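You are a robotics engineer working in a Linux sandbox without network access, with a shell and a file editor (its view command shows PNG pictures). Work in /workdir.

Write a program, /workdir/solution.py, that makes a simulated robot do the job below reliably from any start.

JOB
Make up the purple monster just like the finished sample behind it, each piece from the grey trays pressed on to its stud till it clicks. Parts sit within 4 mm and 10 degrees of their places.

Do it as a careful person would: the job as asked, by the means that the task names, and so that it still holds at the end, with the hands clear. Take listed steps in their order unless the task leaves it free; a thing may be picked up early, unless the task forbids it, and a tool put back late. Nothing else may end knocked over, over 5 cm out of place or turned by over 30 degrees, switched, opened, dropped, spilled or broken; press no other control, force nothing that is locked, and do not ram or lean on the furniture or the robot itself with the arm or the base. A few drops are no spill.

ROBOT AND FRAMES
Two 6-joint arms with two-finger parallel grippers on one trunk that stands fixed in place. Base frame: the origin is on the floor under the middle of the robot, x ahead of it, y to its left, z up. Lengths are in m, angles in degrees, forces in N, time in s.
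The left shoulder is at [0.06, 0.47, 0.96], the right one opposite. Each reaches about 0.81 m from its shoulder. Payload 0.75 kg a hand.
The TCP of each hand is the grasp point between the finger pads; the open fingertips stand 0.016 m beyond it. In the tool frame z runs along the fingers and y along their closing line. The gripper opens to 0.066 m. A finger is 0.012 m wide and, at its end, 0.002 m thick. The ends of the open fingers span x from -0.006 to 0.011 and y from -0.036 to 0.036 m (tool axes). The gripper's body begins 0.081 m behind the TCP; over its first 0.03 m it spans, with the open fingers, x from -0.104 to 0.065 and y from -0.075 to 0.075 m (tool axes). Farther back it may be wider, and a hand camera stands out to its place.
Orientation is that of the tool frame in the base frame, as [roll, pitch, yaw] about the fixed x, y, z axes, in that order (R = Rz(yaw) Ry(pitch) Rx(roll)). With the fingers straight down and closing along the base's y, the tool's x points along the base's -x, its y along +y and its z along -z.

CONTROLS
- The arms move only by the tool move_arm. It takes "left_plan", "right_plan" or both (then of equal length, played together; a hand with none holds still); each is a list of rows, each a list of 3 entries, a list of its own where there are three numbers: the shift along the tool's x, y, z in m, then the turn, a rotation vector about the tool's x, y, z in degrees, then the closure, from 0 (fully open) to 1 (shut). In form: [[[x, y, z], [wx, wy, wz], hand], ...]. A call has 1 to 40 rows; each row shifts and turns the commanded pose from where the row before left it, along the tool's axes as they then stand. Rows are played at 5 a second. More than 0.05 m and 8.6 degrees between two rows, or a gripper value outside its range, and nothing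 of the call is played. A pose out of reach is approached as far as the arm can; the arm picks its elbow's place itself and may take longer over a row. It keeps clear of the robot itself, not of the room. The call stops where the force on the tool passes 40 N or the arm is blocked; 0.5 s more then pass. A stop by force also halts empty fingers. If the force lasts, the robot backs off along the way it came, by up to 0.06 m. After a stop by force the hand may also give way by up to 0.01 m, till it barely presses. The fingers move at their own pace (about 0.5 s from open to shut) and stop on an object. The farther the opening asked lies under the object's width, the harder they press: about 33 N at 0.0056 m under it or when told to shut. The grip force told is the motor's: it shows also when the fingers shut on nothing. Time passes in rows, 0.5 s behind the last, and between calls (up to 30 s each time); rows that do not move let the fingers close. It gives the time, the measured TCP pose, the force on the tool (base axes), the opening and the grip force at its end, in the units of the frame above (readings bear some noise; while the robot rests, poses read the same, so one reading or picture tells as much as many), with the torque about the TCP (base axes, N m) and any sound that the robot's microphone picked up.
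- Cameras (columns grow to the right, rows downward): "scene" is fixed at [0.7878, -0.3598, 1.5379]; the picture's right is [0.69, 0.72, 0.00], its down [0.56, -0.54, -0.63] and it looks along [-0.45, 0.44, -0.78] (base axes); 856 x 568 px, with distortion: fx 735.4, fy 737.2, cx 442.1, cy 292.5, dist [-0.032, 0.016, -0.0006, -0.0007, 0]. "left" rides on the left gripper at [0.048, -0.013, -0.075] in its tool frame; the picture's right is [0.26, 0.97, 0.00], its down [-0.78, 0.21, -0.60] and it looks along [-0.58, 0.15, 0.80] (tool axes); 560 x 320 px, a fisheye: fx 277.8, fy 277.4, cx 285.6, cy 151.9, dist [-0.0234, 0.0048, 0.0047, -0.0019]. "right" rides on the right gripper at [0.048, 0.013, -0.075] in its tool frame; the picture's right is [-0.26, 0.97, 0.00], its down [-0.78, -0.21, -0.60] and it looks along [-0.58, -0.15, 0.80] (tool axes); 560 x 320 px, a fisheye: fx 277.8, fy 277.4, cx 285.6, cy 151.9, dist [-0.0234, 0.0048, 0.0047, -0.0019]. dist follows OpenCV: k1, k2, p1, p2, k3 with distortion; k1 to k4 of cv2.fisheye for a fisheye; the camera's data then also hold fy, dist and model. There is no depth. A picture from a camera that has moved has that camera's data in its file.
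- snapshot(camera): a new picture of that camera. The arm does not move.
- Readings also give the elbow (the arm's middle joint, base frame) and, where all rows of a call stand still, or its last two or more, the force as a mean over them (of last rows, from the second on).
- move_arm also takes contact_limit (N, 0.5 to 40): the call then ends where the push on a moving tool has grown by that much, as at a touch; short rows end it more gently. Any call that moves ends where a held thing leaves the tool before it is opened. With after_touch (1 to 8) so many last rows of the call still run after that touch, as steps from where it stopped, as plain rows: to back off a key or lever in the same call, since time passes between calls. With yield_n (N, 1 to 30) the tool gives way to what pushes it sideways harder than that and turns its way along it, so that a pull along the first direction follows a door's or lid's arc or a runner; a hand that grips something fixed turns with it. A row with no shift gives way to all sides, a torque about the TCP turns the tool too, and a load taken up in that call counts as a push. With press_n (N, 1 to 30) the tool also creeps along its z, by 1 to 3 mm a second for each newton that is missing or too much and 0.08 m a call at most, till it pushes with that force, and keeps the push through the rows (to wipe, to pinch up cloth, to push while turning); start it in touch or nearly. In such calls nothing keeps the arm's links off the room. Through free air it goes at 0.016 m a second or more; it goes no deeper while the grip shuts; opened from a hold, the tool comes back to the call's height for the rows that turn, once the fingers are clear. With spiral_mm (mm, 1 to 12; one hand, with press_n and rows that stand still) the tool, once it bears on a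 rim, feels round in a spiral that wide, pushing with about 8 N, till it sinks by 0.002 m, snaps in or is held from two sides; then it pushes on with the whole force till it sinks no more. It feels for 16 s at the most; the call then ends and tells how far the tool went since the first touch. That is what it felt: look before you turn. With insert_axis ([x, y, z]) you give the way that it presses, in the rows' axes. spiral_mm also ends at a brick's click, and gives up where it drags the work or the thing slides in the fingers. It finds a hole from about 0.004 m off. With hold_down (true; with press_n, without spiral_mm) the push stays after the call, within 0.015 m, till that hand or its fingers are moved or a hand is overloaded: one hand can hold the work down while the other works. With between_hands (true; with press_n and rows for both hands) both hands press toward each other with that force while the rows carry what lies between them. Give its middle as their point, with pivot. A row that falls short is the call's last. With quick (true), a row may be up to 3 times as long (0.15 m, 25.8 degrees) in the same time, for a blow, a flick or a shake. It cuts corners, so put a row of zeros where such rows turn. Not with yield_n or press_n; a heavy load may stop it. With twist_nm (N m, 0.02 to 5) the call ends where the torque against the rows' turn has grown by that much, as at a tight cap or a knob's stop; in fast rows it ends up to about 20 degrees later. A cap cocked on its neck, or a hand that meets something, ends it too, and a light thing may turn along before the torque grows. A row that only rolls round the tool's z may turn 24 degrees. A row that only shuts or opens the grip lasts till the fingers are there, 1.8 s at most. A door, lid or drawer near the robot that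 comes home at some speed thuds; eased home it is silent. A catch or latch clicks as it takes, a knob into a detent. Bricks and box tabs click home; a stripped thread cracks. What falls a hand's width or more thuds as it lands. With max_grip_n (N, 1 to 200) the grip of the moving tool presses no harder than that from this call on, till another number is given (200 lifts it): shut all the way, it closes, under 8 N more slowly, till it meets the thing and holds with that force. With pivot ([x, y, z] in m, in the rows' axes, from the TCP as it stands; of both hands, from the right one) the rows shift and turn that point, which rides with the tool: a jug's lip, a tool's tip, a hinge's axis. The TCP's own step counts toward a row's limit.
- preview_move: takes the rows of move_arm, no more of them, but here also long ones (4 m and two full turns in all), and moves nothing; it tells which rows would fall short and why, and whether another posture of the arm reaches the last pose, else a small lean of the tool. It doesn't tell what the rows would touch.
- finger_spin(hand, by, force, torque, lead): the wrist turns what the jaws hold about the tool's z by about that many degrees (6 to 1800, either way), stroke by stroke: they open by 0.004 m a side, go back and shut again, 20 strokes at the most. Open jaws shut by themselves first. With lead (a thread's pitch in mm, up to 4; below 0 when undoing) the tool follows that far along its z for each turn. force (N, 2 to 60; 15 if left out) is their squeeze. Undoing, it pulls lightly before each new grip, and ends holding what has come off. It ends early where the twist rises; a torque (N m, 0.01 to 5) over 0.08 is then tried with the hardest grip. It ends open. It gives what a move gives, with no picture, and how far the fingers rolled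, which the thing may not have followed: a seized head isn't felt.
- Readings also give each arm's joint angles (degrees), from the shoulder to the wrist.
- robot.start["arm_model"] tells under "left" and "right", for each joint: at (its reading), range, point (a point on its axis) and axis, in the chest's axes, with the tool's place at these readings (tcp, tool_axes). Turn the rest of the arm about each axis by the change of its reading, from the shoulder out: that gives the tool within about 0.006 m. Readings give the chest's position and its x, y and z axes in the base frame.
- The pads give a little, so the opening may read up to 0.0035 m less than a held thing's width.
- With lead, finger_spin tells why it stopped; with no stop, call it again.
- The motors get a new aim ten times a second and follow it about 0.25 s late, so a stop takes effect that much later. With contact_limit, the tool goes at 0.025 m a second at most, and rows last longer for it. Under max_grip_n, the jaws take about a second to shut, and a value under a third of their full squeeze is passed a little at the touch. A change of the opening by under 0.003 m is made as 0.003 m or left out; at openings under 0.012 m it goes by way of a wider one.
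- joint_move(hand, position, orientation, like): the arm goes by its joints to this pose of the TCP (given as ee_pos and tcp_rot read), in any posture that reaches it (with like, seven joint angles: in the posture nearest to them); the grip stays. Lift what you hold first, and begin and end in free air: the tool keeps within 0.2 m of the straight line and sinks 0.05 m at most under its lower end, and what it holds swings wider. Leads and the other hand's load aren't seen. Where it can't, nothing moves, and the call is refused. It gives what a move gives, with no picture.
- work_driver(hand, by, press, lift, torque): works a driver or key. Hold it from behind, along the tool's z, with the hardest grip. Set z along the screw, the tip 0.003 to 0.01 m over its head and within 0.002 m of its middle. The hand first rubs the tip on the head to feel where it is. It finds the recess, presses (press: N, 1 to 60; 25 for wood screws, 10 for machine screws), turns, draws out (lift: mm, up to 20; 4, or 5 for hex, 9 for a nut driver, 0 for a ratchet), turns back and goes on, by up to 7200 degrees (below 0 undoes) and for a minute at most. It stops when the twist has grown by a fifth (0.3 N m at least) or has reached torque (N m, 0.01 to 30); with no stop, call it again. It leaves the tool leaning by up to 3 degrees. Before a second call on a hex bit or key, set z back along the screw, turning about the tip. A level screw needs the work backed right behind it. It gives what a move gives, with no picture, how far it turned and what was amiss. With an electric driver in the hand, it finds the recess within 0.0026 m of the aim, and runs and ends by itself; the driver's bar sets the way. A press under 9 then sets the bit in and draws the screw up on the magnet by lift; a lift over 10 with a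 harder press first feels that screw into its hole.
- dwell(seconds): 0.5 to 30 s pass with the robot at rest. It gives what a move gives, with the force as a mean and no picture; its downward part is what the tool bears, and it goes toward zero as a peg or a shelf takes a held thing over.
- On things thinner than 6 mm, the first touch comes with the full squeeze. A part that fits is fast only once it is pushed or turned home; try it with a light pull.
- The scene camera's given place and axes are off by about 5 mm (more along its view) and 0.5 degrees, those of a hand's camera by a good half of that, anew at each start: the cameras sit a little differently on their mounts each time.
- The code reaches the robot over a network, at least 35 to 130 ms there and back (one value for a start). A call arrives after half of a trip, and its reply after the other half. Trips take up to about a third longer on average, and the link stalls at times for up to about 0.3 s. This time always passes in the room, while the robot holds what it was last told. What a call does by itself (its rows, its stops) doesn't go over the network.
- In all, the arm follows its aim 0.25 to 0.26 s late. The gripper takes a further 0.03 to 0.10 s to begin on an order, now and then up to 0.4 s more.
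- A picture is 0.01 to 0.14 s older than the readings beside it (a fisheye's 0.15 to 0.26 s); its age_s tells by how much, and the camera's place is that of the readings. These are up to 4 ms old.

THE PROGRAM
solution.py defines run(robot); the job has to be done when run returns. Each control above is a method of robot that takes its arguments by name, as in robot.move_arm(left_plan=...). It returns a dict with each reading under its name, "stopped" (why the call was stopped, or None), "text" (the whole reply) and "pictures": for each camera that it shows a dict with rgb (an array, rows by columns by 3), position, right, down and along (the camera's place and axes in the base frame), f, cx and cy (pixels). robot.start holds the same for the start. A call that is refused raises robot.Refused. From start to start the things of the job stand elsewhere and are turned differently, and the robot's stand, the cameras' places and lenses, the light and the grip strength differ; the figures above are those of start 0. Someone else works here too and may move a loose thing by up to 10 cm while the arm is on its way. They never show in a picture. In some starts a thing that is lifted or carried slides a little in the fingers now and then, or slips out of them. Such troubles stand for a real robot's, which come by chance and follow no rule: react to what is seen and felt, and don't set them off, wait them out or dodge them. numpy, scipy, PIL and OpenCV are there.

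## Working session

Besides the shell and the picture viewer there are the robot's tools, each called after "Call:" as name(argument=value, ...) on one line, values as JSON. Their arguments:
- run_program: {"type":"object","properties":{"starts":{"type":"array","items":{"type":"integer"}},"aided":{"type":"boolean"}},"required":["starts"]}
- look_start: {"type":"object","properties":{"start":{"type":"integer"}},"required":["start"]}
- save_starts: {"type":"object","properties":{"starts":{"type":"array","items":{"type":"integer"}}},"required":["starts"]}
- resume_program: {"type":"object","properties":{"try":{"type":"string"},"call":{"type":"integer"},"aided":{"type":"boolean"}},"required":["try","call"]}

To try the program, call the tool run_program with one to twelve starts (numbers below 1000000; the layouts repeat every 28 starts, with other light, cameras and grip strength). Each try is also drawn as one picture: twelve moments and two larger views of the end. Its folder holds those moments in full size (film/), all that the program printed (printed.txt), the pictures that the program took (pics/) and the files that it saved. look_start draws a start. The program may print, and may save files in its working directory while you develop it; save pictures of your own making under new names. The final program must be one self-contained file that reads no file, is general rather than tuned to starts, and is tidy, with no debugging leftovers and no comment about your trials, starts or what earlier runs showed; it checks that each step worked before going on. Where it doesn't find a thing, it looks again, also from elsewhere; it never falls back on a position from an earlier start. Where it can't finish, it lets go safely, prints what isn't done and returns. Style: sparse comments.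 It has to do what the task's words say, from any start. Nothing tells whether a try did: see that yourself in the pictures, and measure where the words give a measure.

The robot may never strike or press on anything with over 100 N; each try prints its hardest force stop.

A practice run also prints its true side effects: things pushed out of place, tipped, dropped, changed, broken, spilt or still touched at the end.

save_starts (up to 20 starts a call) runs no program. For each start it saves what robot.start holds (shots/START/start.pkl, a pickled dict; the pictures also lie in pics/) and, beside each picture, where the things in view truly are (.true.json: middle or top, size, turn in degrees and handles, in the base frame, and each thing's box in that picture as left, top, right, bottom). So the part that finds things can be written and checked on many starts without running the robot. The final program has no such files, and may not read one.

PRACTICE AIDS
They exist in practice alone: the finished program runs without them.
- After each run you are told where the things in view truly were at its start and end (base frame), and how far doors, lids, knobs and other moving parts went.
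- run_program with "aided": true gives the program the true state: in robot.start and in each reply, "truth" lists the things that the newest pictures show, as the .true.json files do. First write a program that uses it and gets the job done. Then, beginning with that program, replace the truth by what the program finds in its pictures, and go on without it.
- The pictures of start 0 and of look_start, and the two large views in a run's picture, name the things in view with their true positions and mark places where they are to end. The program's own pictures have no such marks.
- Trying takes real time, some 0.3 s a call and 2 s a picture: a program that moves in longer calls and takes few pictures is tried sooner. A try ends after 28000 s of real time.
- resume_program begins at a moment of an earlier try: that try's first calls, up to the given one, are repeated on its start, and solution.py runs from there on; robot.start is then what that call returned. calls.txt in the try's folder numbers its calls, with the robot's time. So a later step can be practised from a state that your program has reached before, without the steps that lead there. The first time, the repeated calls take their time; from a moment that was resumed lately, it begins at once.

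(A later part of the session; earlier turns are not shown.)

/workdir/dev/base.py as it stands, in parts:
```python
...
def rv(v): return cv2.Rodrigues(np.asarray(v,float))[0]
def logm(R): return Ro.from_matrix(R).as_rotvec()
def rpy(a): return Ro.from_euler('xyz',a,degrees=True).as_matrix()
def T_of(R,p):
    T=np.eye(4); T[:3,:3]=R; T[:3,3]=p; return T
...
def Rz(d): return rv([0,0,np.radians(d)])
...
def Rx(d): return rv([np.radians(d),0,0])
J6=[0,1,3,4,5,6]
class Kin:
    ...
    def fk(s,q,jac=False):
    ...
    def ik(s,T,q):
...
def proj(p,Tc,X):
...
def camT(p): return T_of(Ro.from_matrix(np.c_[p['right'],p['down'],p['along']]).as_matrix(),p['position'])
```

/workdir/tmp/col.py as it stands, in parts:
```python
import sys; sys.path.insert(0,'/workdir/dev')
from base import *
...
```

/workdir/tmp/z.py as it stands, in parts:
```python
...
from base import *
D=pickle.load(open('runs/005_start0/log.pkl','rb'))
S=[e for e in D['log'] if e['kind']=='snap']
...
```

View /workdir/tmp/z.png

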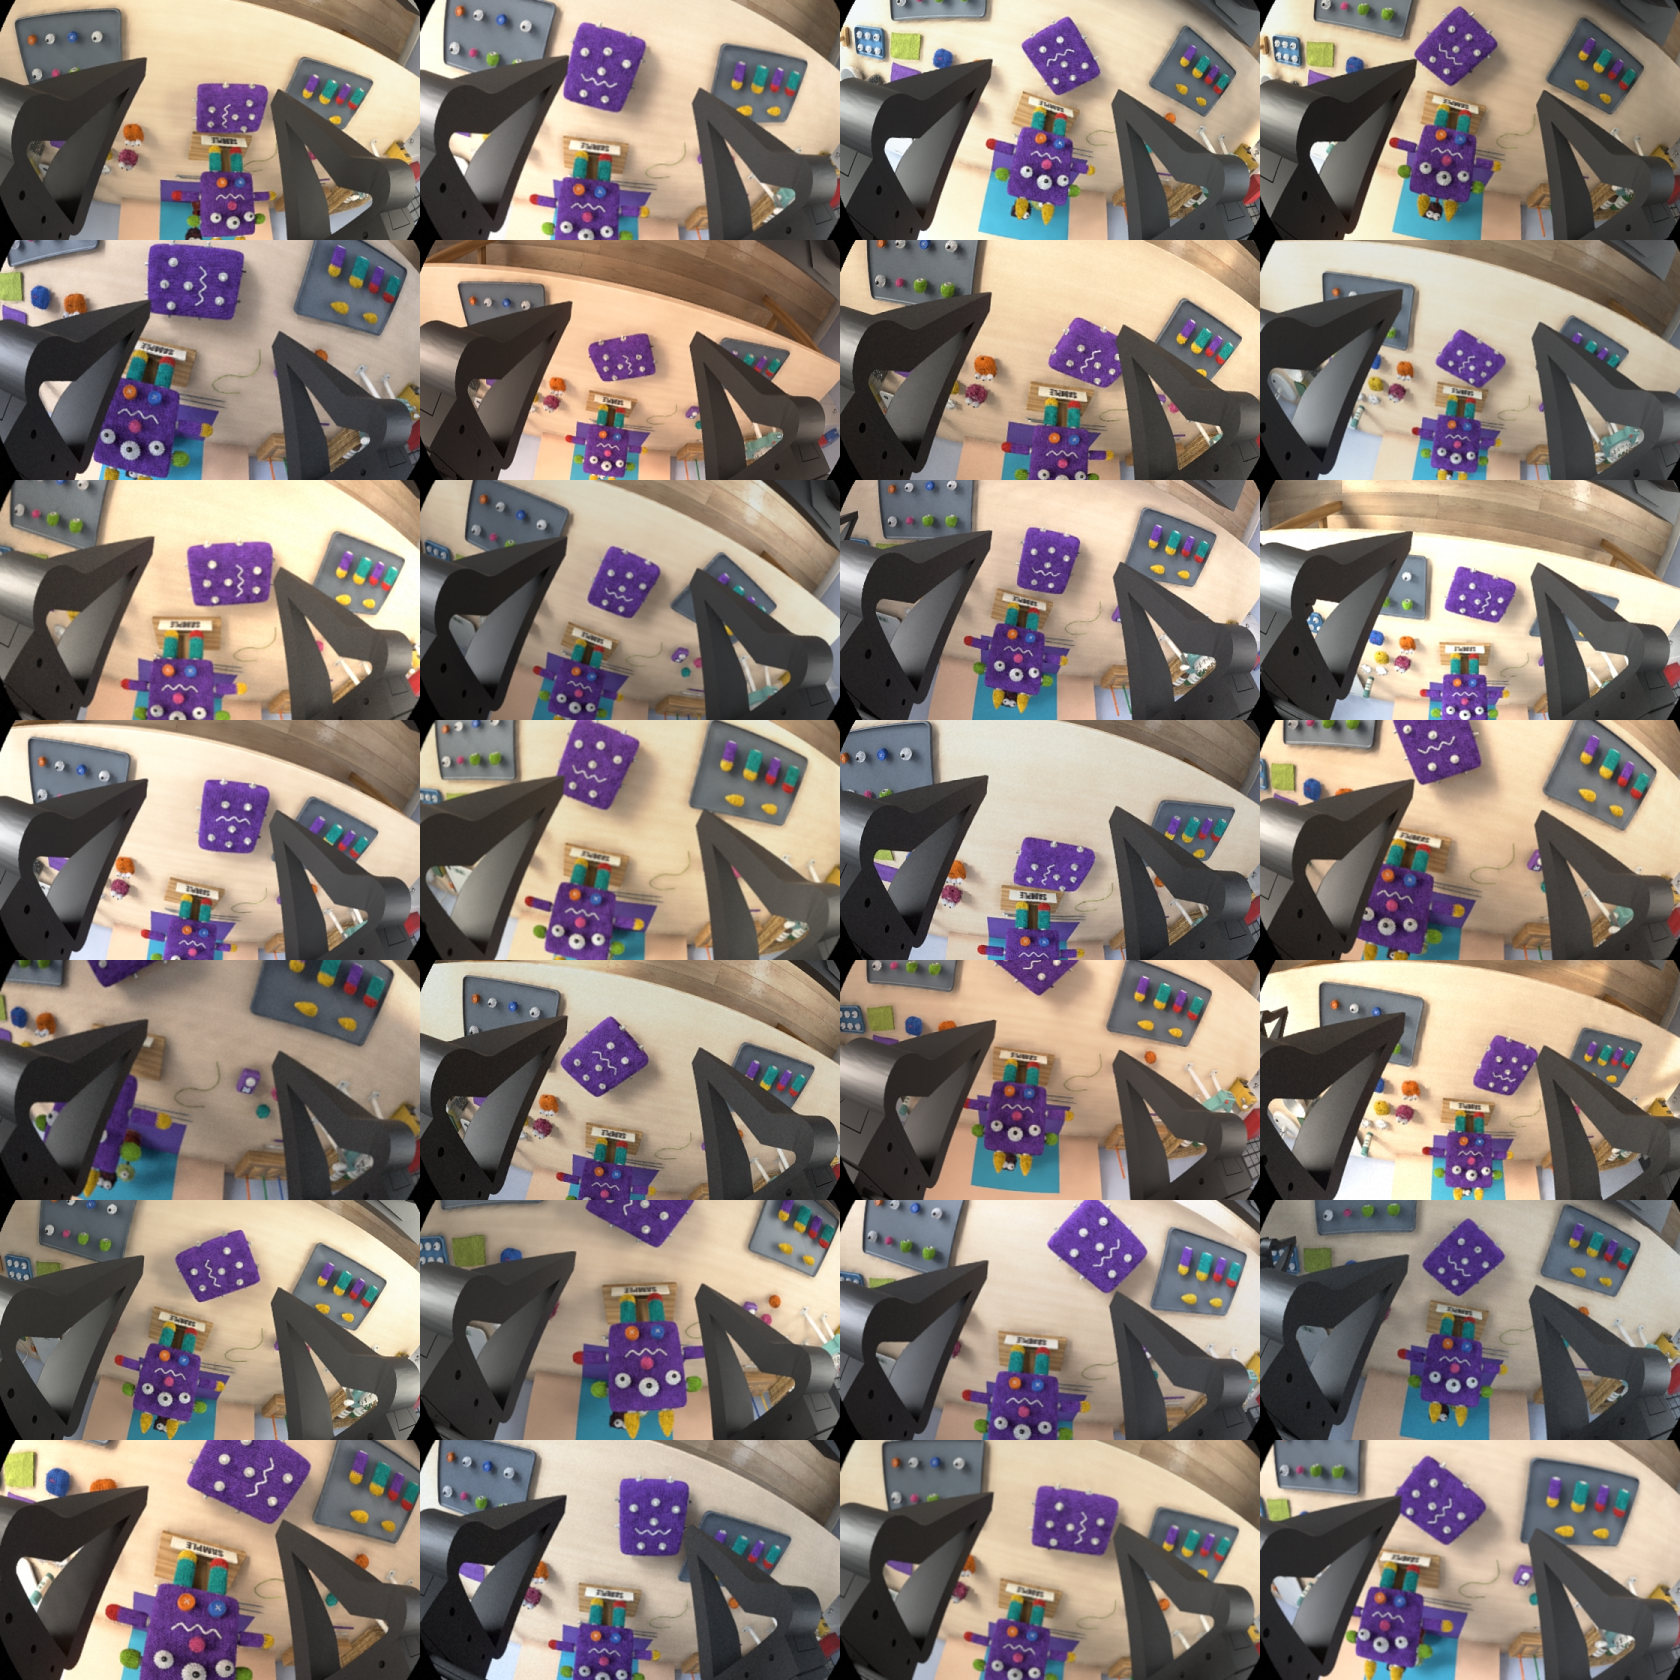

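```bash
cd /workdir
cat > dev/vis.py <<'E'
from base import *
HUES=dict(purple=(269,24,.36),teal=(177,18,.45),yellow=(45,11,.52),red=(1,12,.48),green=(83,20,.45),pink=(335,14,.40),blue=(221,12,.42),orange=(20,10,.55))
def unit(v): return v/np.linalg.norm(v,axis=-1,keepdims=True)
class View:
    def __init__(s,p):
        s.p=p; s.T=camT(p); s.f=p['f']
        s.rgb=cv2.GaussianBlur(p['rgb'].astype(np.float32)/255,(0,0),0.6)
        s.hsv=cv2.cvtColor(s.rgb,cv2.COLOR_RGB2HSV); s.h,s.w=s.rgb.shape[:2]; s.cache={}
        s.hidden=np.zeros((s.h,s.w),np.uint8)
    def project(s,Y): return proj(s.p,np.eye(4),Y)
    def rays(s,U):
        p=s.p; U=np.atleast_2d(U); x=(U-[p['cx'],p['cy']])/[p['f'],p['fy']]; k=p['dist']
        if p['model']=='fisheye':
            d=np.linalg.norm(x,axis=1)+1e-12; th=d.copy()
            for i in range(6): th=d/(1+k[0]*th**2+k[1]*th**4+k[2]*th**6+k[3]*th**8)
            return np.c_[x*(np.sin(th)/d)[:,None],np.cos(th)]
        x=cv2.undistortPoints(x[:,None].astype(float),np.eye(3),np.array(k,float))[:,0]
        return unit(np.c_[x,np.ones(len(x))])
    def mask(s,c):
        if c not in s.cache:
            H,S,V=cv2.split(s.hsv)
            if c=='white': m=(S<0.22)&(V>0.55)
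            else:
                h,dh,sm=HUES[c]; m=(np.abs((H-h+180)%360-180)<dh)&(S>sm)&(V>0.14)
            s.cache[c]=m.astype(np.uint8)
        return s.cache[c]
    def sample(s,img,U):
        U=U.astype(np.float32)
        return cv2.remap(img,U[...,0],U[...,1],cv2.INTER_LINEAR,borderMode=cv2.BORDER_REPLICATE)
    def blobs(s,c,amin=25):
        m=cv2.morphologyEx(s.mask(c),cv2.MORPH_CLOSE,np.ones((3,3),np.uint8))
        n,lab,st,ce=cv2.connectedComponentsWithStats(m)
        return [(ce[i],st[i]) for i in range(1,n) if st[i,4]>=amin]
def revolve(prof,n=40):
    a=np.arange(n)*2*np.pi/n; P=np.array(prof)
    return np.c_[np.outer(P[:,1],np.cos(a)).ravel(),np.outer(P[:,1],np.sin(a)).ravel(),np.repeat(P[:,0],n)]
def outline(v,V,T,gap=2.5):
    """points of the convex model's outline: object points, pixels, outward pixel normals, vertex index"""
    Y=V@T[:3,:3].T+T[:3,3]; c=unit(Y.mean(0)); a=unit(np.cross(c,[0.01,1,0.02])); b=np.cross(c,a)
    d=Y@c
    if d.min()<0.01: return None
    idx=cv2.convexHull((np.c_[Y@a/d,Y@b/d]*1000).astype(np.float32),returnPoints=False)[:,0]
    idx=np.r_[idx,idx[0]]; U=v.project(Y[idx]); L=np.r_[0,np.cumsum(np.linalg.norm(np.diff(U,axis=0),axis=1))]
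    n=int(np.clip(L[-1]/gap,12,260)); t=np.arange(n)*L[-1]/n
    X=np.stack([np.interp(t,L,V[idx,k]) for k in range(3)],1)
    U=v.project(X@T[:3,:3].T+T[:3,3]); tan=unit(np.roll(U,-1,0)-np.roll(U,1,0)); N=np.c_[tan[:,1],-tan[:,0]]
    N*=np.sign(((U-U.mean(0))*N).sum())
    return X,U,N,np.interp(t,L,np.arange(len(idx))),idx
CH=np.array([[1,-1,0],[.577,.577,-1.155],[.2,.2,.2]],np.float32)
def edges(v,V,T,colours,reach,gap=2.5,keep=None):
    o=outline(v,V,T,gap)
    if o is None: return np.zeros((0,3)),np.zeros((0,3)),np.zeros((0,2)),np.zeros(0)
    X,U,N,ti,idx=o; Tn=np.c_[-N[:,1],N[:,0]]
    key=tuple(colours)
    if key not in v.cache: v.cache[key]=np.max([v.mask(c) for c in colours],0).astype(np.float32)
    t=np.arange(-reach-4,reach+4.1,0.5)
    P=U[:,None]+N[:,None]*t[None,:,None]
    m=sum(v.sample(v.cache[key],P+k*Tn[:,None]) for k in (-1,0,1))/3
    cs=np.c_[np.zeros(len(m)),np.cumsum(m,1)]; j=np.arange(8,len(t)-8)
    score=(2*cs[:,j]-cs[:,j-8]-cs[:,j+8])/8
    b=np.argmax(score-0.15*(t[j]/reach)**2,1); ok=score[np.arange(len(b)),b]>0.55
    E=U+N*(t[j][b]-0.25)[:,None]
    t=np.arange(-4,4.1,0.5)
    for it in range(2):
        P=E[:,None]+N[:,None]*t[None,:,None]
        c=sum(v.sample(v.rgb,P+k*Tn[:,None]) for k in (-1,0,1))/3
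        if colours[0]!='white': c=c@CH.T
        ci,co=c[:,:4].mean(1),c[:,-4:].mean(1); d=ci-co; dd=(d*d).sum(1)+1e-9
        al=np.clip(((c[:,4:-4]-co[:,None])*d[:,None]).sum(2)/dd[:,None],-0.1,1.1)
        E=E+N*(al.sum(1)*0.5-2.25)[:,None]
    ok&=dd>0.06**2
    ok&=(E[:,0]>5)&(E[:,1]>4)&(E[:,0]<v.w-6)&(E[:,1]<v.h-5)
    ok&=v.sample(v.hidden*np.float32(1),E[:,None]+N[:,None]*np.array([-2,0,3.])[None,:,None]).max(1)==0
    if keep is not None: ok&=keep(X)
    M=unit(np.cross(v.rays(E),v.rays(E+Tn)))
    M*=np.sign((M*v.rays(E+N)).sum(1))[:,None]
    return X[ok],M[ok],E[ok],ti[ok]
E
cat > tmp/ba.py <<'E'
import sys; sys.path.insert(0,'/workdir/dev')
from vis import *
from scipy.optimize import least_squares
import scipy.sparse as sp, scipy.sparse.linalg as spl
def arc(s0,r0,a,b,t0,t1,n): return [(s0-a*np.cos(t),r0+b*np.sin(t)) for t in np.radians(np.linspace(t0,t1,n))]
PROF=dict(
 leg=arc(5,8,5,5,0,90,4)+arc(48,0,13,13,90,180,7),
 arm=arc(4,6,4,4,0,90,4)+arc(47,0,10,10,90,180,7),
 horn=arc(8,6,8,4.5,0,90,4)+[(16,10),(24,8),(32,5.3),(39,2.3),(41,0.5)],
 ear=arc(13,6,13,5.5,0,90,5)[:-1]+arc(13,0,13,11.5,90,180,7),
 big=[(0,6)]+arc(11,0,12.5,12.5,45,180,9),
 small=[(0,6)]+arc(11,0,9.5,9.5,50,180,9),
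 nose=[(0,6)]+arc(8.5,0,8.5,8.5,55,180,9),
 button=[(0,8),(1.5,9.5),(10.5,9.5),(12,8.5)])
PROF={k:np.array(v)*1e-3 for k,v in PROF.items()}
def kind(t):
    n=t['name']
    for k in PROF:
        if k in n.replace('monster',''): return k
def world(truth):
    O=[]
    for t in truth:
        k=kind(t)
        if not k: continue
        n=t['name']; L=t['size'][2]
        col=dict(leg=['teal','red' if 'red' in n else 'yellow'],arm=['purple','red' if 'red' in n else 'yellow'],horn=['yellow'],ear=['green'],big=['white'],small=['white'],nose=['pink'],button=['blue','orange'])[k]
        R=Rz(t['yaw'])@Rx(-90) if t['tilt']>45 else np.eye(3)
        O.append(dict(k=k,col=col,T=T_of(R,np.array(t['centre'])-R[:,2]*L/2),c=np.array(t['centre'])))
    return O
def skew(v): return np.array([[0,-v[2],v[1]],[v[2],0,-v[0]],[-v[1],v[0],0]])
def finger_mask(v):
    m=np.zeros((v.h,v.w),np.uint8)
    cv2.fillPoly(m,[np.array([(200,70),(200,102),(105,320),(0,320),(0,98)]),np.array([(370,111),(355,138),(382,320),(560,320),(560,200)])],1)
    return m if v.side=='left' else m[:,::-1].copy()
if __name__=='__main__':
    D=pickle.load(open(sys.argv[1]+'/log.pkl','rb')); S=[e for e in D['log'] if e['kind']=='snap']
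    O=world(D['start']['truth'])
    Vs=[]
    for e in S:
        v=View(e['pic']); v.side=e['cam']; v.hidden=finger_mask(v); v.C=v.T.copy(); Vs.append(v)
    # coarse: blob centroids
    for v in Vs:
        F=[]
        for o in O:
            if o['k'] in('leg','arm'): F+= [(o['col'][0],(o['T']@[0,0,0.021,1])[:3]),(o['col'][1],(o['T']@[0,0,0.05,1])[:3])]
            elif o['k']=='button': F+=[('blue',o['c']),('orange',o['c'])]
            elif o['k'] not in('big','small'): F.append((o['col'][0],o['c']))
        U=proj(v.p,v.T,np.array([f[1] for f in F])); pairs=[]
        for (c,X),u in zip(F,U):
            for ce,st in v.blobs(c,60):
                if np.linalg.norm(ce-u)<45 and st[4]<6000 and st[1]>0: pairs.append((X,ce,ce-u))
        dd=np.array([p[2] for p in pairs]); cnt=(np.linalg.norm(dd[:,None]-dd[None],axis=2)<14); inl=cnt[np.argmax(cnt.sum(1))]
        X=np.array([p[0] for p in pairs])[inl]; B=np.array([p[1] for p in pairs])[inl]
        mk=lambda x:T_of(rv(x[:3])@v.T[:3,:3],v.T[:3,3]+x[3:])
        r=least_squares(lambda x:np.r_[(proj(v.p,mk(x),X)-B).ravel()/2,x[:3]/0.05,x[3:]/0.005],np.zeros(6),loss='soft_l1'); v.C=mk(r.x)
    keys=list(PROF); po=np.cumsum([0]+[len(PROF[k]) for k in keys]); P0={k:PROF[k].copy() for k in keys}
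    for it in range(12):
        nv,no=len(Vs),len(O); n=6*nv+6*no+po[-1]; Hh=np.zeros((n,n)); g=np.zeros(n); res=[]
        NP={}
        for k in keys:
            P=PROF[k]; t=unit(np.gradient(P,axis=0)); NP[k]=np.c_[-t[:,1],t[:,0]]
        for i,v in enumerate(Vs):
            v.E=[]; v.H=np.zeros((6,6))
            for j,o in enumerate(O):
                Tco=np.linalg.inv(v.C)@o['T']
                if Tco[2,3]<0.03 or np.linalg.norm(Tco[:3,3])>0.33: continue
                X,M,E,_=edges(v,revolve(PROF[o['k']]),Tco,o['col'],8 if it<2 else 3)
                if len(X)<8: continue
                v.E.append(E)
                Mw=M@v.C[:3,:3].T; Xw=X@o['T'][:3,:3].T+o['T'][:3,3]; Dw=Xw-v.C[:3,3]; sc=v.f/np.linalg.norm(Dw,axis=1)
                r=(Mw*Dw).sum(1)*sc; w=1/(1+(r/(2 if it<3 else 0.7))**2); res.append(r)
                P=PROF[o['k']]; Wt=np.stack([np.interp(X[:,2],P[:,0],e) for e in np.eye(len(P))],1)
                Mo=Mw@o['T'][:3,:3]; m2=np.c_[Mo[:,2],np.hypot(Mo[:,0],Mo[:,1])]
                J=np.c_[np.cross(Mw,Dw),-Mw,np.cross(Xw-o['T'][:3,3],Mw),Mw,Wt*(m2@NP[o['k']].T)]*sc[:,None]
                ki=keys.index(o['k']); ix=np.r_[6*i:6*i+6,6*nv+6*j:6*nv+6*j+6,6*(nv+no)+po[ki]:6*(nv+no)+po[ki+1]]
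                Hh[np.ix_(ix,ix)]+=J.T@(J*w[:,None]); g[ix]+=J.T@(w*r); v.H+=J[:,:6].T@(J[:,:6]*w[:,None])
        O0=world(D['start']['truth'])
        for j,o in enumerate(O):
            ix=np.arange(6)+6*nv+6*j; lying=abs(o['T'][2,2])<.5
            w=1/np.array([.002,.002,.02,.0003,.0003,.0002] if lying else [1e-4,1e-4,1e-4,.0003,.0003,.0001])**2*10
            if o['k']=='horn': w[:2]=1/.05**2
            e=np.r_[logm(o['T'][:3,:3]@O0[j]['T'][:3,:3].T),o['T'][:3,3]-O0[j]['T'][:3,3]]
            Hh[ix,ix]+=w; g[ix]+=w*e
        for ki,k in enumerate(keys):
            ix=np.arange(po[ki],po[ki+1])+6*(nv+no); w=1/.0003**2; Hh[ix,ix]+=w*(1 if it>2 else 1e4); g[ix]+=w*((PROF[k]-P0[k])*NP[k]).sum(1)
        ix=np.arange(6*nv); Hh[ix,ix]+=np.tile([1e3]*3+[1e5]*3,nv)
        d=-np.linalg.solve(Hh,g)
        for i,v in enumerate(Vs): x=d[6*i:6*i+6]; v.C=T_of(rv(x[:3])@v.C[:3,:3],v.C[:3,3]+x[3:])
        for j,o in enumerate(O): x=d[6*nv+6*j:][:6]; o['T']=T_of(rv(x[:3])@o['T'][:3,:3],o['T'][:3,3]+x[3:])
        for ki,k in enumerate(keys): PROF[k]=PROF[k]+NP[k]*d[6*(nv+no)+po[ki]:6*(nv+no)+po[ki+1],None]
        res=np.concatenate(res); print(it,len(res),np.median(np.abs(res)))
    np.set_printoptions(precision=1)
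    for k in keys: print(k,(PROF[k]*1e3).round(1).tolist())
    for o,o0 in zip(O,O0): print(o['k'],(o['T'][:3,3]-o0['T'][:3,3])*1e3,np.degrees(logm(o['T'][:3,:3]@o0['T'][:3,:3].T)),o['T'][:3,2])
    pickle.dump(dict(C=[v.C for v in Vs],H=[v.H for v in Vs],O=O,PROF=PROF),open(sys.argv[1]+'/ba.pkl','wb'))
    ims=[]
    for i in (0,3,30,31):
        v=Vs[i]; im=cv2.resize(v.p['rgb'][:,:,::-1],None,fx=1.5,fy=1.5)
        for E in v.E:
            for e in E: cv2.circle(im,tuple(((e+.5)*1.5-.5).round().astype(int)),0,(0,255,0),-1)
        ims.append(im)
    cv2.imwrite('tmp/z.png',np.vstack([np.hstack(ims[:2]),np.hstack(ims[2:])]))
E
time python3 tmp/ba.py runs/005_start0
```

```text
0 10639 1.2537289384595924
1 10761 0.641731625713043
2 9969 0.5152152909132233
3 9917 0.4905982170680466
4 10018 0.23396972273053018
5 10059 0.20152440107029876
6 10066 0.1930081189269061
7 10055 0.19063655326634255
8 10060 0.18819297432093052
9 10063 0.1860288656349722
10 10072 0.18638989932325428
11 10075 0.18653359133715405
leg [[0.3, 7.9], [0.4, 10.6], [2.3, 12.6], [5.0, 13.3], [48.0, 13.0], [51.7, 13.8], [55.0, 12.2], [57.8, 9.8], [59.5, 6.6], [60.3, 3.3], [60.7, -0.0]]
arm [[0.3, 5.9], [0.5, 8.0], [1.9, 9.6], [4.0, 10.3], [47.0, 10.8], [49.7, 10.0], [52.1, 8.8], [54.1, 7.1], [55.3, 4.8], [56.0, 2.4], [56.5, -0.1]]
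horn [[0.0, 6.0], [1.1, 8.2], [4.0, 9.9], [8.0, 10.5], [16.0, 10.3], [24.2, 8.7], [32.1, 5.5], [38.8, 1.9], [40.9, 0.4]]
ear [[0.2, 5.9], [1.0, 8.2], [3.0, 11.6], [7.8, 12.4], [13.0, 12.6], [16.5, 11.8], [19.7, 10.4], [22.4, 8.4], [24.3, 5.7], [25.4, 2.9], [26.0, 0.0]]
big [[0.3, 5.7], [2.5, 8.5], [5.2, 10.8], [8.5, 12.7], [12.3, 13.0], [15.8, 11.6], [18.7, 9.4], [21.3, 6.9], [23.0, 3.6], [23.5, 0.0]]
small [[0.3, 5.3], [4.7, 7.7], [6.9, 9.3], [9.7, 10.1], [12.5, 9.9], [15.1, 8.9], [17.2, 7.1], [19.0, 5.1], [20.1, 2.7], [20.5, 0.0]]
nose [[0.4, 5.1], [3.4, 7.6], [5.5, 8.5], [7.9, 8.8], [10.3, 8.5], [12.5, 7.7], [14.5, 6.4], [15.8, 4.4], [16.7, 2.3], [17.0, 0.0]]
button [[-0.4, 8.5], [1.5, 9.5], [10.5, 9.8], [12.0, 8.5]]
big [0.1 0.  0. ] [-0.  0.  0.] [0. 0. 1.]
nose [-0.  -0.1  0. ] [ 0. -0. -0.] [-0. -0.  1.]
small [0.1 0.  0. ] [-0.  0.  0.] [0. 0. 1.]
button [-0.1 -0.   0. ] [ 0. -0. -0.] [-0. -0.  1.]
horn [ 0. -0. -0.] [0.1 2.  0.1] [-1.   0.1  0. ]
ear [-0.  -0.1  0. ] [-0.   0.  -0.2] [ 1.  0. -0.]
arm [-0.  0.  0.] [ 0.  -0.  -0.2] [ 1. -0.  0.]
leg [-0. -0. -0.] [-0.   0.  -0.4] [ 1. -0. -0.]
small [ 0.   0.1 -0. ] [-0.  0.  0.] [0. 0. 1.]
button [-0.  0. -0.] [-0. -0. -0.] [-0.  0.  1.]
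horn [ 0.  0. -0.] [ 0.1 -0.1 -0.1] [-1.   0.1 -0. ]
ear [-0.   0.  -0.1] [-0.   0.   0.2] [ 1.  0. -0.]
arm [-0.1 -0.   0.1] [ 0.  -0.  -0.4] [ 1. -0.  0.]
leg [ 0.1  0.  -0.1] [ 0.   0.  -0.5] [ 1. -0. -0.]
real	0m7.073s
user	0m6.632s
sys	0m0.775s
```

```bash
cd /workdir; cat > tmp/a2.py <<'E'
import sys; sys.path.insert(0,'/workdir/dev')
from base import *
from scipy.optimize import least_squares
np.set_printoptions(precision=2)
run=sys.argv[1]
D=pickle.load(open(run+'/log.pkl','rb')); K=Kin(D['start'],'left'); B=pickle.load(open(run+'/ba.pkl','rb'))
S=[e for e in D['log'] if e['kind']=='snap']
Mt=np.mean([np.linalg.inv(T_of(rpy(e['r']['left_tcp_rot']),e['r']['left_ee_pos']))@camT(e['pic']) for e in S],0); Mt[:3,:3]=Ro.from_matrix(Mt[:3,:3]).as_matrix(); print(Mt.round(4).tolist())
rows=[]; qp=None
def grav(q):
    T,J,A,P=K.fk(q,True); g=np.array([0,0,-9.81])
    ms=[(1,(P[1]+P[2])/2,0.8),(2,(P[2]+P[4])/2,0.75),(5,(T@[-.01,0,-.12,1])[:3],0.8)]
    return np.array([sum(A[j]@np.cross(c-P[j],m*g) for l,c,m in ms if l>=j) for j in range(6)])
for e,C,H in zip(S,B['C'],B['H']):
    q,_=K.ik(camT(e['pic'])@np.linalg.inv(Mt),np.radians(e['r']['left_joint angles'])[J6])
    c,_=K.ik(e['cmd'],q)
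    rows.append(dict(q=q,c=c,C=C,H=H,dir=np.sign(c-qp) if qp is not None else np.zeros(6),g=grav(q))); qp=c
    qt,_=K.ik(C@np.linalg.inv(Mt),q)
    Dl=np.linalg.inv(camT(e['pic'])@np.linalg.inv(Mt))@C@np.linalg.inv(Mt)
    sd=np.sqrt(np.diag(np.linalg.inv(H+1e-3*np.eye(6))))*0.6
    print(np.degrees(q).round(0),'dq',np.degrees(qt-q),'tool',np.degrees(logm(Dl[:3,:3])),Dl[:3,3]*1e3,'sd %.2f'%np.degrees(sd[:3].max()))
def fit(name,n,model):
    def f(x,raw=False):
        out=[]
        for r in rows:
            C=model(x,r); d=np.r_[logm(C[:3,:3]@r['C'][:3,:3].T),C[:3,3]-r['C'][:3,3]]
            cov=np.linalg.inv(r['H']+1e-3*np.eye(6))*.6**2+np.diag([.002]*3+[.0005]*3)**2
            out.append(d if raw else np.linalg.solve(np.linalg.cholesky(cov),d))
        return np.array(out) if raw else np.r_[np.concatenate(out),x/0.1]
    r=least_squares(f,np.zeros(n),loss='soft_l1'); d=f(r.x,True)
    print(name,'cost %.0f'%r.cost,'med rot',np.degrees(np.median(np.abs(d[:,:3]),0)),'t',np.median(np.abs(d[:,3:]),0)*1e3); return r.x
X=lambda x:T_of(rv(x[:3]),x[3:6])
x=fit('tool',6,lambda x,r:K.fk(r['q'])@X(x)@Mt); print(np.degrees(x[:3]),x[3:6]*1e3)
x=fit('joint',9,lambda x,r:K.fk(r['q']+x[3:9])@X(np.r_[0,0,0,x[:3]])@Mt); print(x[:3]*1e3,np.degrees(x[3:]))
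x=fit('joint+tool',11,lambda x,r:K.fk(r['q']+np.r_[x[6:11],0])@X(x)@Mt); print(np.degrees(x[:3]),x[3:6]*1e3,np.degrees(x[6:]))
x=fit('+grav',16,lambda x,r:K.fk(r['q']+np.r_[x[6:11],0]+np.r_[0,x[11:16]]*r['g'])@X(x)@Mt); print(np.degrees(x[:3]),x[3:6]*1e3,np.degrees(x[6:11]),np.degrees(x[11:]))
x=fit('+grav+dir',22,lambda x,r:K.fk(r['q']+np.r_[x[6:11],0]+np.r_[0,x[11:16]]*r['g']+x[16:22]*r['dir'])@X(x)@Mt); print(np.degrees(x[:3]),x[3:6]*1e3,np.degrees(x[6:11]),np.degrees(x[11:16]),np.degrees(x[16:]))
x=fit('+grav+sign',22,lambda x,r:K.fk(r['q']+np.r_[x[6:11],0]+np.r_[0,x[11:16]]*r['g']+x[16:22]*np.tanh(r['g']/0.1))@X(x)@Mt); print(np.degrees(x[:3]),x[3:6]*1e3,np.degrees(x[6:11]),np.degrees(x[11:16]),np.degrees(x[16:]))
x=fit('+grav+base',22,lambda x,r:X(x[16:22])@K.fk(r['q']+np.r_[x[6:11],0]+np.r_[0,x[11:16]]*r['g'])@X(x)@Mt); print(np.degrees(x[:3]),x[3:6]*1e3,np.degrees(x[6:11]),np.degrees(x[11:16]),np.degrees(x[16:19]),x[19:]*1e3)
E
python3 tmp/a2.py runs/005_start0
```

```text
[[0.2564, -0.7751, -0.5775, 0.0482], [0.9666, 0.206, 0.1526, -0.0131], [0.0007, -0.5973, 0.802, -0.0744], [0.0, 0.0, 0.0, 1.0]]
[  1.   6. 123. -11.  41. -28.] dq [ 2.08  0.99 -1.01 -5.96  1.69 -0.47] tool [-2.65  2.83  6.92] [-1.56  2.65  0.37] sd 0.56
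[ 13.   2. 135. -36.  31.  55.] dq [ 2.19  1.2  -0.66 -7.55  1.98  1.14] tool [-3.19 -2.14  7.41] [-6.19 -1.08  0.57] sd 0.19
[ -4.  29.  84.  -1.  83. -36.] dq [ 1.98  0.51 -0.8  -5.34  1.56 -1.04] tool [-4.05  4.45  3.45] [ 3.38  2.73 -1.83] sd 0.59
[-11.  29.  90.   7.  74. -87.] dq [ 2.09  0.71 -1.06 -5.04  1.59 -0.91] tool [1.19 5.36 4.33] [ 1.75 -1.22  1.19] sd 0.22
[ 10.   6. 114. -10.  55.  65.] dq [ 2.15  0.3  -0.17 -5.76  1.58 -0.61] tool [-3.11 -3.66  5.95] [-2.26  2.74 -1.46] sd 0.34
[-9. 22. 99. 13. 63. 76.] dq [ 2.87  0.82 -1.06 -6.3   2.16  0.33] tool [-3.65 -5.2   5.28] [1.5  5.4  4.26] sd 0.36
[  9.  29.  94. -21.  71. -50.] dq [ 1.83  1.17 -1.75 -5.35  2.39 -1.35] tool [-2.67  5.17  4.42] [ 2.66  7.73 -5.75] sd 0.52
[-1. 26. 83.  2. 87. 22.] dq [ 2.26  0.44 -0.58 -5.67  1.67 -0.79] tool [-6.44 -0.92  3.15] [ 1.44  4.37 -0.36] sd 0.53
[ -5.  23. 102.  -1.  57. -97.] dq [ 2.14  1.16 -1.59 -5.21  2.21 -0.91] tool [2.21 4.34 5.74] [0.5  1.07 0.5 ] sd 0.29
[  1.  17. 100.   2.  65.  68.] dq [ 2.56  0.83 -0.91 -6.03  2.16 -0.14] tool [-3.98 -4.52  5.11] [-0.44  3.01  0.95] sd 0.37
[  6.  12. 107. -18.  64. -56.] dq [ 2.05  1.05 -1.16 -5.51  1.84 -0.95] tool [-1.93  4.93  5.19] [ 2.13  6.23 -3.24] sd 0.58
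[-25.   2. 132.  37.  38. -97.] dq [ 2.73  0.86 -0.61 -4.7   0.6  -1.11] tool [2.31 2.71 7.18] [-1.84 -9.71  7.3 ] sd 0.23
[  6.   3. 123.  -9.  40.  79.] dq [ 2.23  0.82 -0.85 -5.88  2.28 -0.45] tool [-2.5  -3.01  7.01] [-0.01  0.53  0.15] sd 0.29
[-21.  22. 100.  29.  70.  30.] dq [ 2.51 -0.03  0.07 -5.41  0.94 -0.66] tool [-5.88 -1.21  4.73] [6.16 8.43 7.35] sd 0.43
[  1.  24. 101.  -4.  59.  82.] dq [ 2.45  0.84 -1.06 -6.01  2.51 -0.18] tool [-2.78 -5.05  5.62] [-0.68  1.73 -0.57] sd 0.23
[ 10.  18. 112. -20.  51.  56.] dq [ 2.1   0.74 -0.75 -5.96  2.13 -0.43] tool [-3.95 -3.2   6.07] [-4.46  0.76 -2.61] sd 0.20
[ -3.  10. 122.  -3.  37. -25.] dq [ 2.26  0.99 -1.1  -6.31  1.82  0.07] tool [-2.52  2.85  7.14] [-0.87 -0.5   1.65] sd 0.29
[-24.   8. 128.  40.  40. -77.] dq [ 2.66  0.84 -0.87 -5.13  0.95 -0.65] tool [1.25 3.88 6.94] [ 2.52 -9.76  7.56] sd 0.21
[ -4.  19.  95.  -5.  72. -81.] dq [ 2.09  0.94 -1.2  -5.14  1.79 -0.96] tool [0.45 5.32 4.48] [ 2.23  1.64 -1.44] sd 0.51
[ 11.  19.  99. -13.  69.  47.] dq [ 2.16  0.77 -0.78 -5.82  2.08 -0.74] tool [-5.13 -3.21  4.77] [-3.7   3.26 -2.91] sd 0.27
[  5.  20. 107.  -9.  54.  72.] dq [ 2.38  0.71 -0.7  -6.15  2.14 -0.17] tool [-3.25 -4.28  6.06] [-1.15  1.18 -0.94] sd 0.20
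[  8.  19. 111. -19.  46. 119.] dq [ 2.3   1.15 -1.28 -5.76  2.81 -0.53] tool [ 0.33 -4.73  6.56] [ 0.35 -2.71 -1.43] sd 0.18
[  5.  21. 104. -16.  60. -36.] dq [ 1.97  1.06 -1.36 -5.56  2.09 -0.97] tool [-3.41  4.09  5.45] [-0.08  6.06 -2.81] sd 0.61
[ -2.   9. 117.  -4.  48. -23.] dq [ 2.26  0.86 -0.82 -6.08  1.5  -0.19] tool [-3.53  2.94  6.43] [0.02 1.88 0.76] sd 0.38
[-17.  18. 110.  22.  56. -41.] dq [ 2.23  0.69 -0.76 -5.29  1.28 -0.96] tool [-2.33  4.39  6.03] [ 5.43 -1.98  5.23] sd 0.27
[-17.  16. 108.  15.  61. -68.] dq [ 2.18  0.3  -0.1  -5.01  0.52 -1.09] tool [-0.72  4.72  5.57] [ 3.67 -3.09  4.13] sd 0.29
[-9. 25. 85.  7. 85. -9.] dq [ 2.27  0.33 -0.46 -5.53  1.35 -0.81] tool [-5.86  2.34  3.39] [3.67 2.79 1.21] sd 0.53
[ 16.  10. 126. -35.  42.  50.] dq [ 1.98  0.97 -0.63 -6.43  2.    0.07] tool [-3.86 -2.49  6.55] [-7.58  1.02 -1.66] sd 0.18
[55. 52. 36.  2. 82. 13.] dq [ 1.47  2.73 -4.3  -5.81  3.82 -1.43] tool [-5.9   1.    3.45] [1.56 5.29 5.21] sd 0.28
[ 59.  57.  39. -13.  70. -46.] dq [ 1.1   2.74 -4.47 -4.93  3.57 -2.46] tool [-1.98  4.48  4.56] [2.93 3.15 2.75] sd 0.12
[ 56.  48.  59.  -6.  52. -47.] dq [ 1.24  1.98 -2.93 -5.2   2.97 -1.93] tool [-1.22  4.12  6.04] [1.46 0.68 4.78] sd 0.11
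[57. 40. 64.  3. 57. 46.] dq [ 1.5   1.48 -1.7  -5.96  2.59 -1.08] tool [-4.91 -1.59  5.65] [1.7  5.27 6.2 ] sd 0.16
[ 48.  50.  48.  10.  68. -58.] dq [ 1.46  2.27 -3.44 -5.61  3.   -1.17] tool [-0.81  5.22  4.67] [ 4.31 -0.3   7.44] sd 0.16
[ 64.  37.  74. -14.  47.  65.] dq [ 1.41  1.44 -1.42 -5.77  2.53 -1.3 ] tool [-3.58 -2.52  6.44] [0.64 2.5  4.39] sd 0.14
[54. 54. 41.  6. 69. 40.] dq [ 1.39  2.11 -3.14 -5.72  3.35 -1.27] tool [-5.43 -1.32  4.52] [1.14 6.46 6.44] sd 0.15
[ 60.  44.  62. -11.  57.  16.] dq [ 1.4   1.63 -1.83 -5.99  2.39 -1.39] tool [-5.05  0.53  5.86] [0.71 3.11 4.49] sd 0.14
[ 66.  56.  38. -19.  73.  68.] dq [ 1.31  2.69 -4.18 -5.35  4.01 -2.32] tool [-3.98 -3.79  4.41] [-2.59  2.76  1.43] sd 0.13
[59. 49. 45. -3. 74. 30.] dq [ 1.54  1.86 -2.46 -6.    2.87 -1.3 ] tool [-5.88 -0.86  4.22] [0.73 5.04 4.66] sd 0.19
[60. 53. 36. -4. 77. 54.] dq [ 1.42  2.23 -3.34 -5.58  3.51 -1.6 ] tool [-4.9  -2.83  3.93] [-0.64  5.17  4.  ] sd 0.17
[50. 57. 35. 12. 78.  5.] dq [ 1.46  2.44 -3.84 -5.83  3.38 -1.03] tool [-5.6   1.78  3.73] [3.91 5.77 7.52] sd 0.21
[ 49.  45.  59.  12.  60. -33.] dq [ 1.44  1.68 -2.21 -5.78  2.33 -1.14] tool [-2.79  4.28  5.35] [5.34 1.01 7.7 ] sd 0.12
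[59. 51. 44. -4. 69. 41.] dq [ 1.37  1.79 -2.42 -5.66  2.89 -1.54] tool [-5.2  -1.67  4.66] [0.28 5.13 4.44] sd 0.14
[53. 44. 71. 10. 40. 13.] dq [ 1.49  1.5  -1.77 -6.47  2.28 -0.53] tool [-4.    1.32  6.79] [6.5  1.47 7.97] sd 0.13
[53. 46. 58.  6. 58.  9.] dq [ 1.44  1.6  -1.96 -5.99  2.33 -1.15] tool [-4.96  1.3   5.6 ] [3.85 3.9  7.1 ] sd 0.16
tool cost 2015 med rot [2.31 2.42 1.13] t [1.86 1.86 3.59]
[-3.97  0.59  5.24] [0.94 1.88 1.36]
joint cost 408 med rot [0.26 0.37 0.11] t [2.43 1.87 0.64]
[-0.45  1.7  -2.16] [ 1.78  1.43 -1.33 -5.58  2.04 -1.07]
joint+tool cost 341 med rot [0.14 0.25 0.06] t [2.27 1.39 0.6 ]
[-0.54 -0.22  1.28] [-0.32  1.27 -1.76] [ 1.71  1.4  -1.37 -5.28  2.14]
+grav cost 329 med rot [0.13 0.16 0.08] t [1.56 1.39 0.71]
[-0.53 -0.21  1.2 ] [-0.49  1.2  -0.05] [ 1.79  0.72 -1.44 -5.28  2.04] [ 0.04  0.12 -0.3   0.57  1.  ]
+grav+dir cost 321 med rot [0.14 0.16 0.08] t [1.51 1.36 0.6 ]
[-0.53 -0.21  1.2 ] [-0.55  1.16  0.06] [ 1.79  0.65 -1.62 -5.29  2.05] [ 0.05  0.18 -0.13  0.34  1.08] [-0.02 -0.02  0.04  0.01 -0.01 -0.04]
+grav+sign cost 328 med rot [0.13 0.16 0.07] t [1.56 1.41 0.7 ]
[-0.53 -0.21  1.21] [-0.5   1.2  -0.04] [ 1.79  0.36 -0.72 -5.27  2.04] [ 0.04  0.12  0.37  0.63 -0.07] [ 0.    0.36 -0.72 -0.12 -0.01  0.12]
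+grav+base cost 49 med rot [0.08 0.13 0.1 ] t [0.42 0.2  0.23]
[-0.32 -0.28  1.4 ] [0.49 1.74 0.86] [ 0.83 -0.42 -0.1  -5.12  2.1 ] [0.02 0.07 0.14 0.28 2.17] [ 0.38 -0.09 -0.83] [ 0.58  3.42 -6.25]
```

```bash
cd /workdir; cat >> tmp/a2.py <<'E'
for sc in (0.03,0.1,0.3):
  x=fit('+grav+base+sign %g'%sc,27,lambda x,r:X(x[16:22])@K.fk(r['q']+np.r_[x[6:11],0]+np.r_[0,x[11:16]]*r['g']+np.r_[0,x[22:27]]*np.tanh(r['g']/sc))@X(x)@Mt); print(np.degrees(x[:3]),x[3:6]*1e3,np.degrees(x[6:11]),np.degrees(x[11:16]),np.degrees(x[16:19]),x[19:22]*1e3,np.degrees(x[22:]))
x=fit('+grav+base+dir',28,lambda x,r:X(x[16:22])@K.fk(r['q']+np.r_[x[6:11],0]+np.r_[0,x[11:16]]*r['g']+x[22:28]*r['dir'])@X(x)@Mt); print(np.degrees(x[:3]),x[3:6]*1e3,np.degrees(x[6:11]),np.degrees(x[11:16]),np.degrees(x[16:19]),x[19:22]*1e3,np.degrees(x[22:]))
x=fit('joint+base t',14,lambda x,r:X(np.r_[0,0,0,x[11:14]])@K.fk(r['q']+np.r_[x[6:11],0])@X(x)@Mt); print(np.degrees(x[:3]),x[3:6]*1e3,np.degrees(x[6:11]),x[11:]*1e3)
x=fit('joint+base t+grav',19,lambda x,r:X(np.r_[0,0,0,x[11:14]])@K.fk(r['q']+np.r_[x[6:11],0]+np.r_[0,x[14:19]]*r['g'])@X(x)@Mt); print(np.degrees(x[:3]),x[3:6]*1e3,np.degrees(x[6:11]),x[11:14]*1e3,np.degrees(x[14:]))
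print(np.array([r['g'] for r in rows]).std(0),np.array([r['g'] for r in rows]).mean(0))
E
python3 tmp/a2.py runs/005_start0 | tail -13
cat > tmp/a3.py <<'E'
import sys; sys.path.insert(0,'/workdir/dev')
from base import *
from scipy.optimize import least_squares
np.set_printoptions(precision=2)
D=pickle.load(open('runs/005_start0/log.pkl','rb')); K=Kin(D['start'],'left')
S=[e for e in D['log'] if e['kind']=='snap']
st=D['start']; T0=T_of(rpy(st['left_tcp_rot']),st['left_ee_pos'])
def grav(q):
    T,J,A,P=K.fk(q,True); g=np.array([0,0,-9.81])
    ms=[(1,(P[1]+P[2])/2,0.8),(2,(P[2]+P[4])/2,0.75),(5,(T@[-.01,0,-.12,1])[:3],0.8)]
    return np.array([sum(A[j]@np.cross(c-P[j],m*g) for l,c,m in ms if l>=j) for j in range(6)])
R=[]
for e in S:
    r=e['r']; q,_=K.ik(T_of(rpy(r['left_tcp_rot']),r['left_ee_pos']),np.radians(r['left_joint angles'])[J6]); _,J,_,_=K.fk(q,True)
    R.append((q,J.T@np.r_[r['left_contact_force'],r['left_ft_torque']],e['cmd'],grav(q)))
def dev(x):
    G=T_of(rv(x[:3])@T0[:3,:3],T0[:3,3]+x[3:6])@np.linalg.inv(T0)
    return np.array([K.ik(G@c,q)[0]-q for q,t,c,g in R])
tau=np.array([r[1] for r in R]); G=np.array([r[3] for r in R])
f=lambda x:((dev(x)-tau*x[6:12]-G*x[12:18])*[.4,.4,.35,.15,.2,.05]).ravel()
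r=least_squares(f,np.zeros(18),x_scale=.01,f_scale=3e-4,loss='soft_l1'); x=r.x
print('cmd0',Ro.from_matrix(rv(x[:3])@T0[:3,:3]).as_euler('xyz',degrees=True),x[3:6]*1e3,'Kp',1/x[6:12],'droop deg/Nm',np.degrees(x[12:]))
print('res deg',np.degrees(dev(x)-tau*x[6:12]-G*x[12:18]).std(0))
for a,b in list(zip(np.degrees(dev(x)-G*x[12:18]),tau))[::2]: print(a,b)
E
python3 tmp/a3.py
```

```text
+grav+base+sign 0.03 cost 49 med rot [0.08 0.13 0.1 ] t [0.42 0.2  0.23]
[-0.32 -0.28  1.4 ] [0.49 1.74 0.86] [ 0.83 -0.21 -0.05 -5.12  2.1 ] [ 0.02  0.06  0.18  0.32 -1.3 ] [ 0.38 -0.09 -0.83] [ 0.62  3.43 -6.3 ] [-0.21 -0.05 -0.   -0.01  0.13]
+grav+base+sign 0.1 cost 49 med rot [0.08 0.13 0.1 ] t [0.42 0.2  0.23]
[-0.32 -0.28  1.4 ] [0.49 1.74 0.85] [ 0.83 -0.21 -0.04 -5.12  2.1 ] [ 0.02  0.06  0.32  0.38 -0.12] [ 0.38 -0.09 -0.83] [ 0.61  3.42 -6.29] [-0.21 -0.04 -0.03 -0.02  0.27]
+grav+base+sign 0.3 cost 49 med rot [0.08 0.13 0.1 ] t [0.41 0.2  0.23]
[-0.32 -0.28  1.4 ] [0.49 1.73 0.86] [ 0.83 -0.21 -0.05 -5.12  2.1 ] [0.02 0.07 0.75 0.12 0.19] [ 0.38 -0.09 -0.83] [ 0.63  3.4  -6.25] [-0.21 -0.05 -0.2   0.05  0.68]
+grav+base+dir cost 47 med rot [0.08 0.12 0.1 ] t [0.41 0.22 0.24]
[-0.32 -0.28  1.4 ] [0.49 1.73 1.02] [ 0.82 -0.49 -0.18 -5.14  2.12] [0.03 0.09 0.24 0.3  2.22] [ 0.36 -0.08 -0.83] [ 0.46  3.03 -6.18] [ 0.    0.    0.02  0.   -0.   -0.05]
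joint+base t cost 123 med rot [0.17 0.42 0.09] t [0.99 0.54 0.53]
[-0.47 -0.35  1.16] [0.8  1.66 0.69] [ 1.76  0.72 -0.19 -5.33  1.94] [ 6.33 -2.89  2.8 ]
joint+base t+grav cost 78 med rot [0.13 0.17 0.07] t [0.47 0.37 0.39]
[-0.42 -0.25  1.31] [0.66 1.68 0.56] [ 1.65 -0.93 -0.11 -5.35  2.13] [ 5.72 -3.91 -2.9 ] [ 0.12  0.04 -0.04  0.45  1.71]
[0.   1.63 0.38 0.12 0.13 0.01] [0.   6.7  3.14 0.02 0.08 0.  ]
cmd0 [-179.92   -0.13 -179.99] [ 2.55 -0.44  6.02] Kp [-810.66   72.5  -282.66  158.97  797.77   68.17] droop deg/Nm [ 4.59 -0.15 -0.18 -0.97 -0.68 -4.61]
res deg [0.14 0.76 0.29 0.17 0.25 0.29]
[-0.18  1.02  0.43  0.   -0.26 -0.48] [ 0.2  -0.56 -0.84  0.06 -0.23  0.04]
[-0.16  1.1  -0.19 -0.17 -0.32 -0.06] [-0.03  0.43  2.09  0.05  1.22  0.01]
[ 0.11 -0.03 -0.01  0.11  0.45  0.18] [ 0.05  0.54 -1.28 -0.01 -1.17  0.03]
[ 0.06 -0.51  0.49 -0.06 -0.47 -0.31] [ 0.02  0.43 -2.21 -0.28 -1.65  0.01]
[-0.12 -0.29  0.17 -0.04  0.03 -0.08] [ 0.07  0.01 -2.37  0.   -1.5   0.04]
[ 0.22 -0.42  0.71 -0.24 -0.54  0.02] [ 0.24  0.04 -2.04 -0.08 -1.29  0.07]
[ 0.07  0.83 -0.33  0.09  0.04  0.3 ] [-0.14  0.51  1.79 -0.02  0.76 -0.05]
[ 0.08  1.15 -0.59 -0.12  0.29  0.12] [-0.28  0.34  2.07 -0.03  1.17 -0.  ]
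[-0.02 -0.33  0.45  0.    0.05 -0.04] [-0.24  0.09 -2.16 -0.13 -1.22 -0.01]
[ 0.19  0.8  -0.24 -0.04 -0.04 -0.03] [-0.14  0.68  2.26  0.12  1.15  0.03]
[-0.19 -0.43  0.41  0.32 -0.12 -0.01] [ 0.24  0.12 -1.88 -0.07 -1.18 -0.02]
[ 0.28  0.98 -0.42 -0.47  0.13  0.06] [-0.44  0.55  1.91  0.13  0.93  0.04]
[-0.1   0.92 -0.37 -0.12  0.07 -0.1 ] [ 0.59  0.34  1.85 -0.11  0.98  0.  ]
[ 0.16  0.88 -0.19 -0.15  0.02  0.5 ] [ 0.15  0.52  1.81 -0.04  0.94  0.01]
[-0.    1.14 -0.28  0.15  0.   -0.08] [0.1  0.8  1.71 0.03 1.59 0.03]
[-0.05 -0.84  0.72  0.28 -0.28 -0.54] [ 0.05  0.32 -2.31 -0.12 -1.97 -0.04]
[-0.15  1.49 -0.89 -0.06  0.46 -0.58] [ 0.11  1.35  3.05 -0.15  2.36 -0.  ]
[ 0.17  1.07  0.07  0.09 -0.25 -0.17] [ 0.09  1.44  2.78 -0.13  2.24 -0.04]
[ 0.05  1.46 -0.65  0.11  0.   -0.18] [-0.14 -0.47 -0.01 -0.03  0.32  0.01]
[ 0.13  1.2  -0.24 -0.18 -0.06  0.41] [0.16 1.52 2.97 0.15 2.6  0.01]
[-0.08 -0.73  0.54 -0.08 -0.4  -0.11] [-0.3   0.01 -2.63  0.06 -2.25 -0.02]
[-0.07 -0.45  0.03  0.14  0.15 -0.26] [-0.36 -0.03 -2.19 -0.01 -1.51 -0.03]
```

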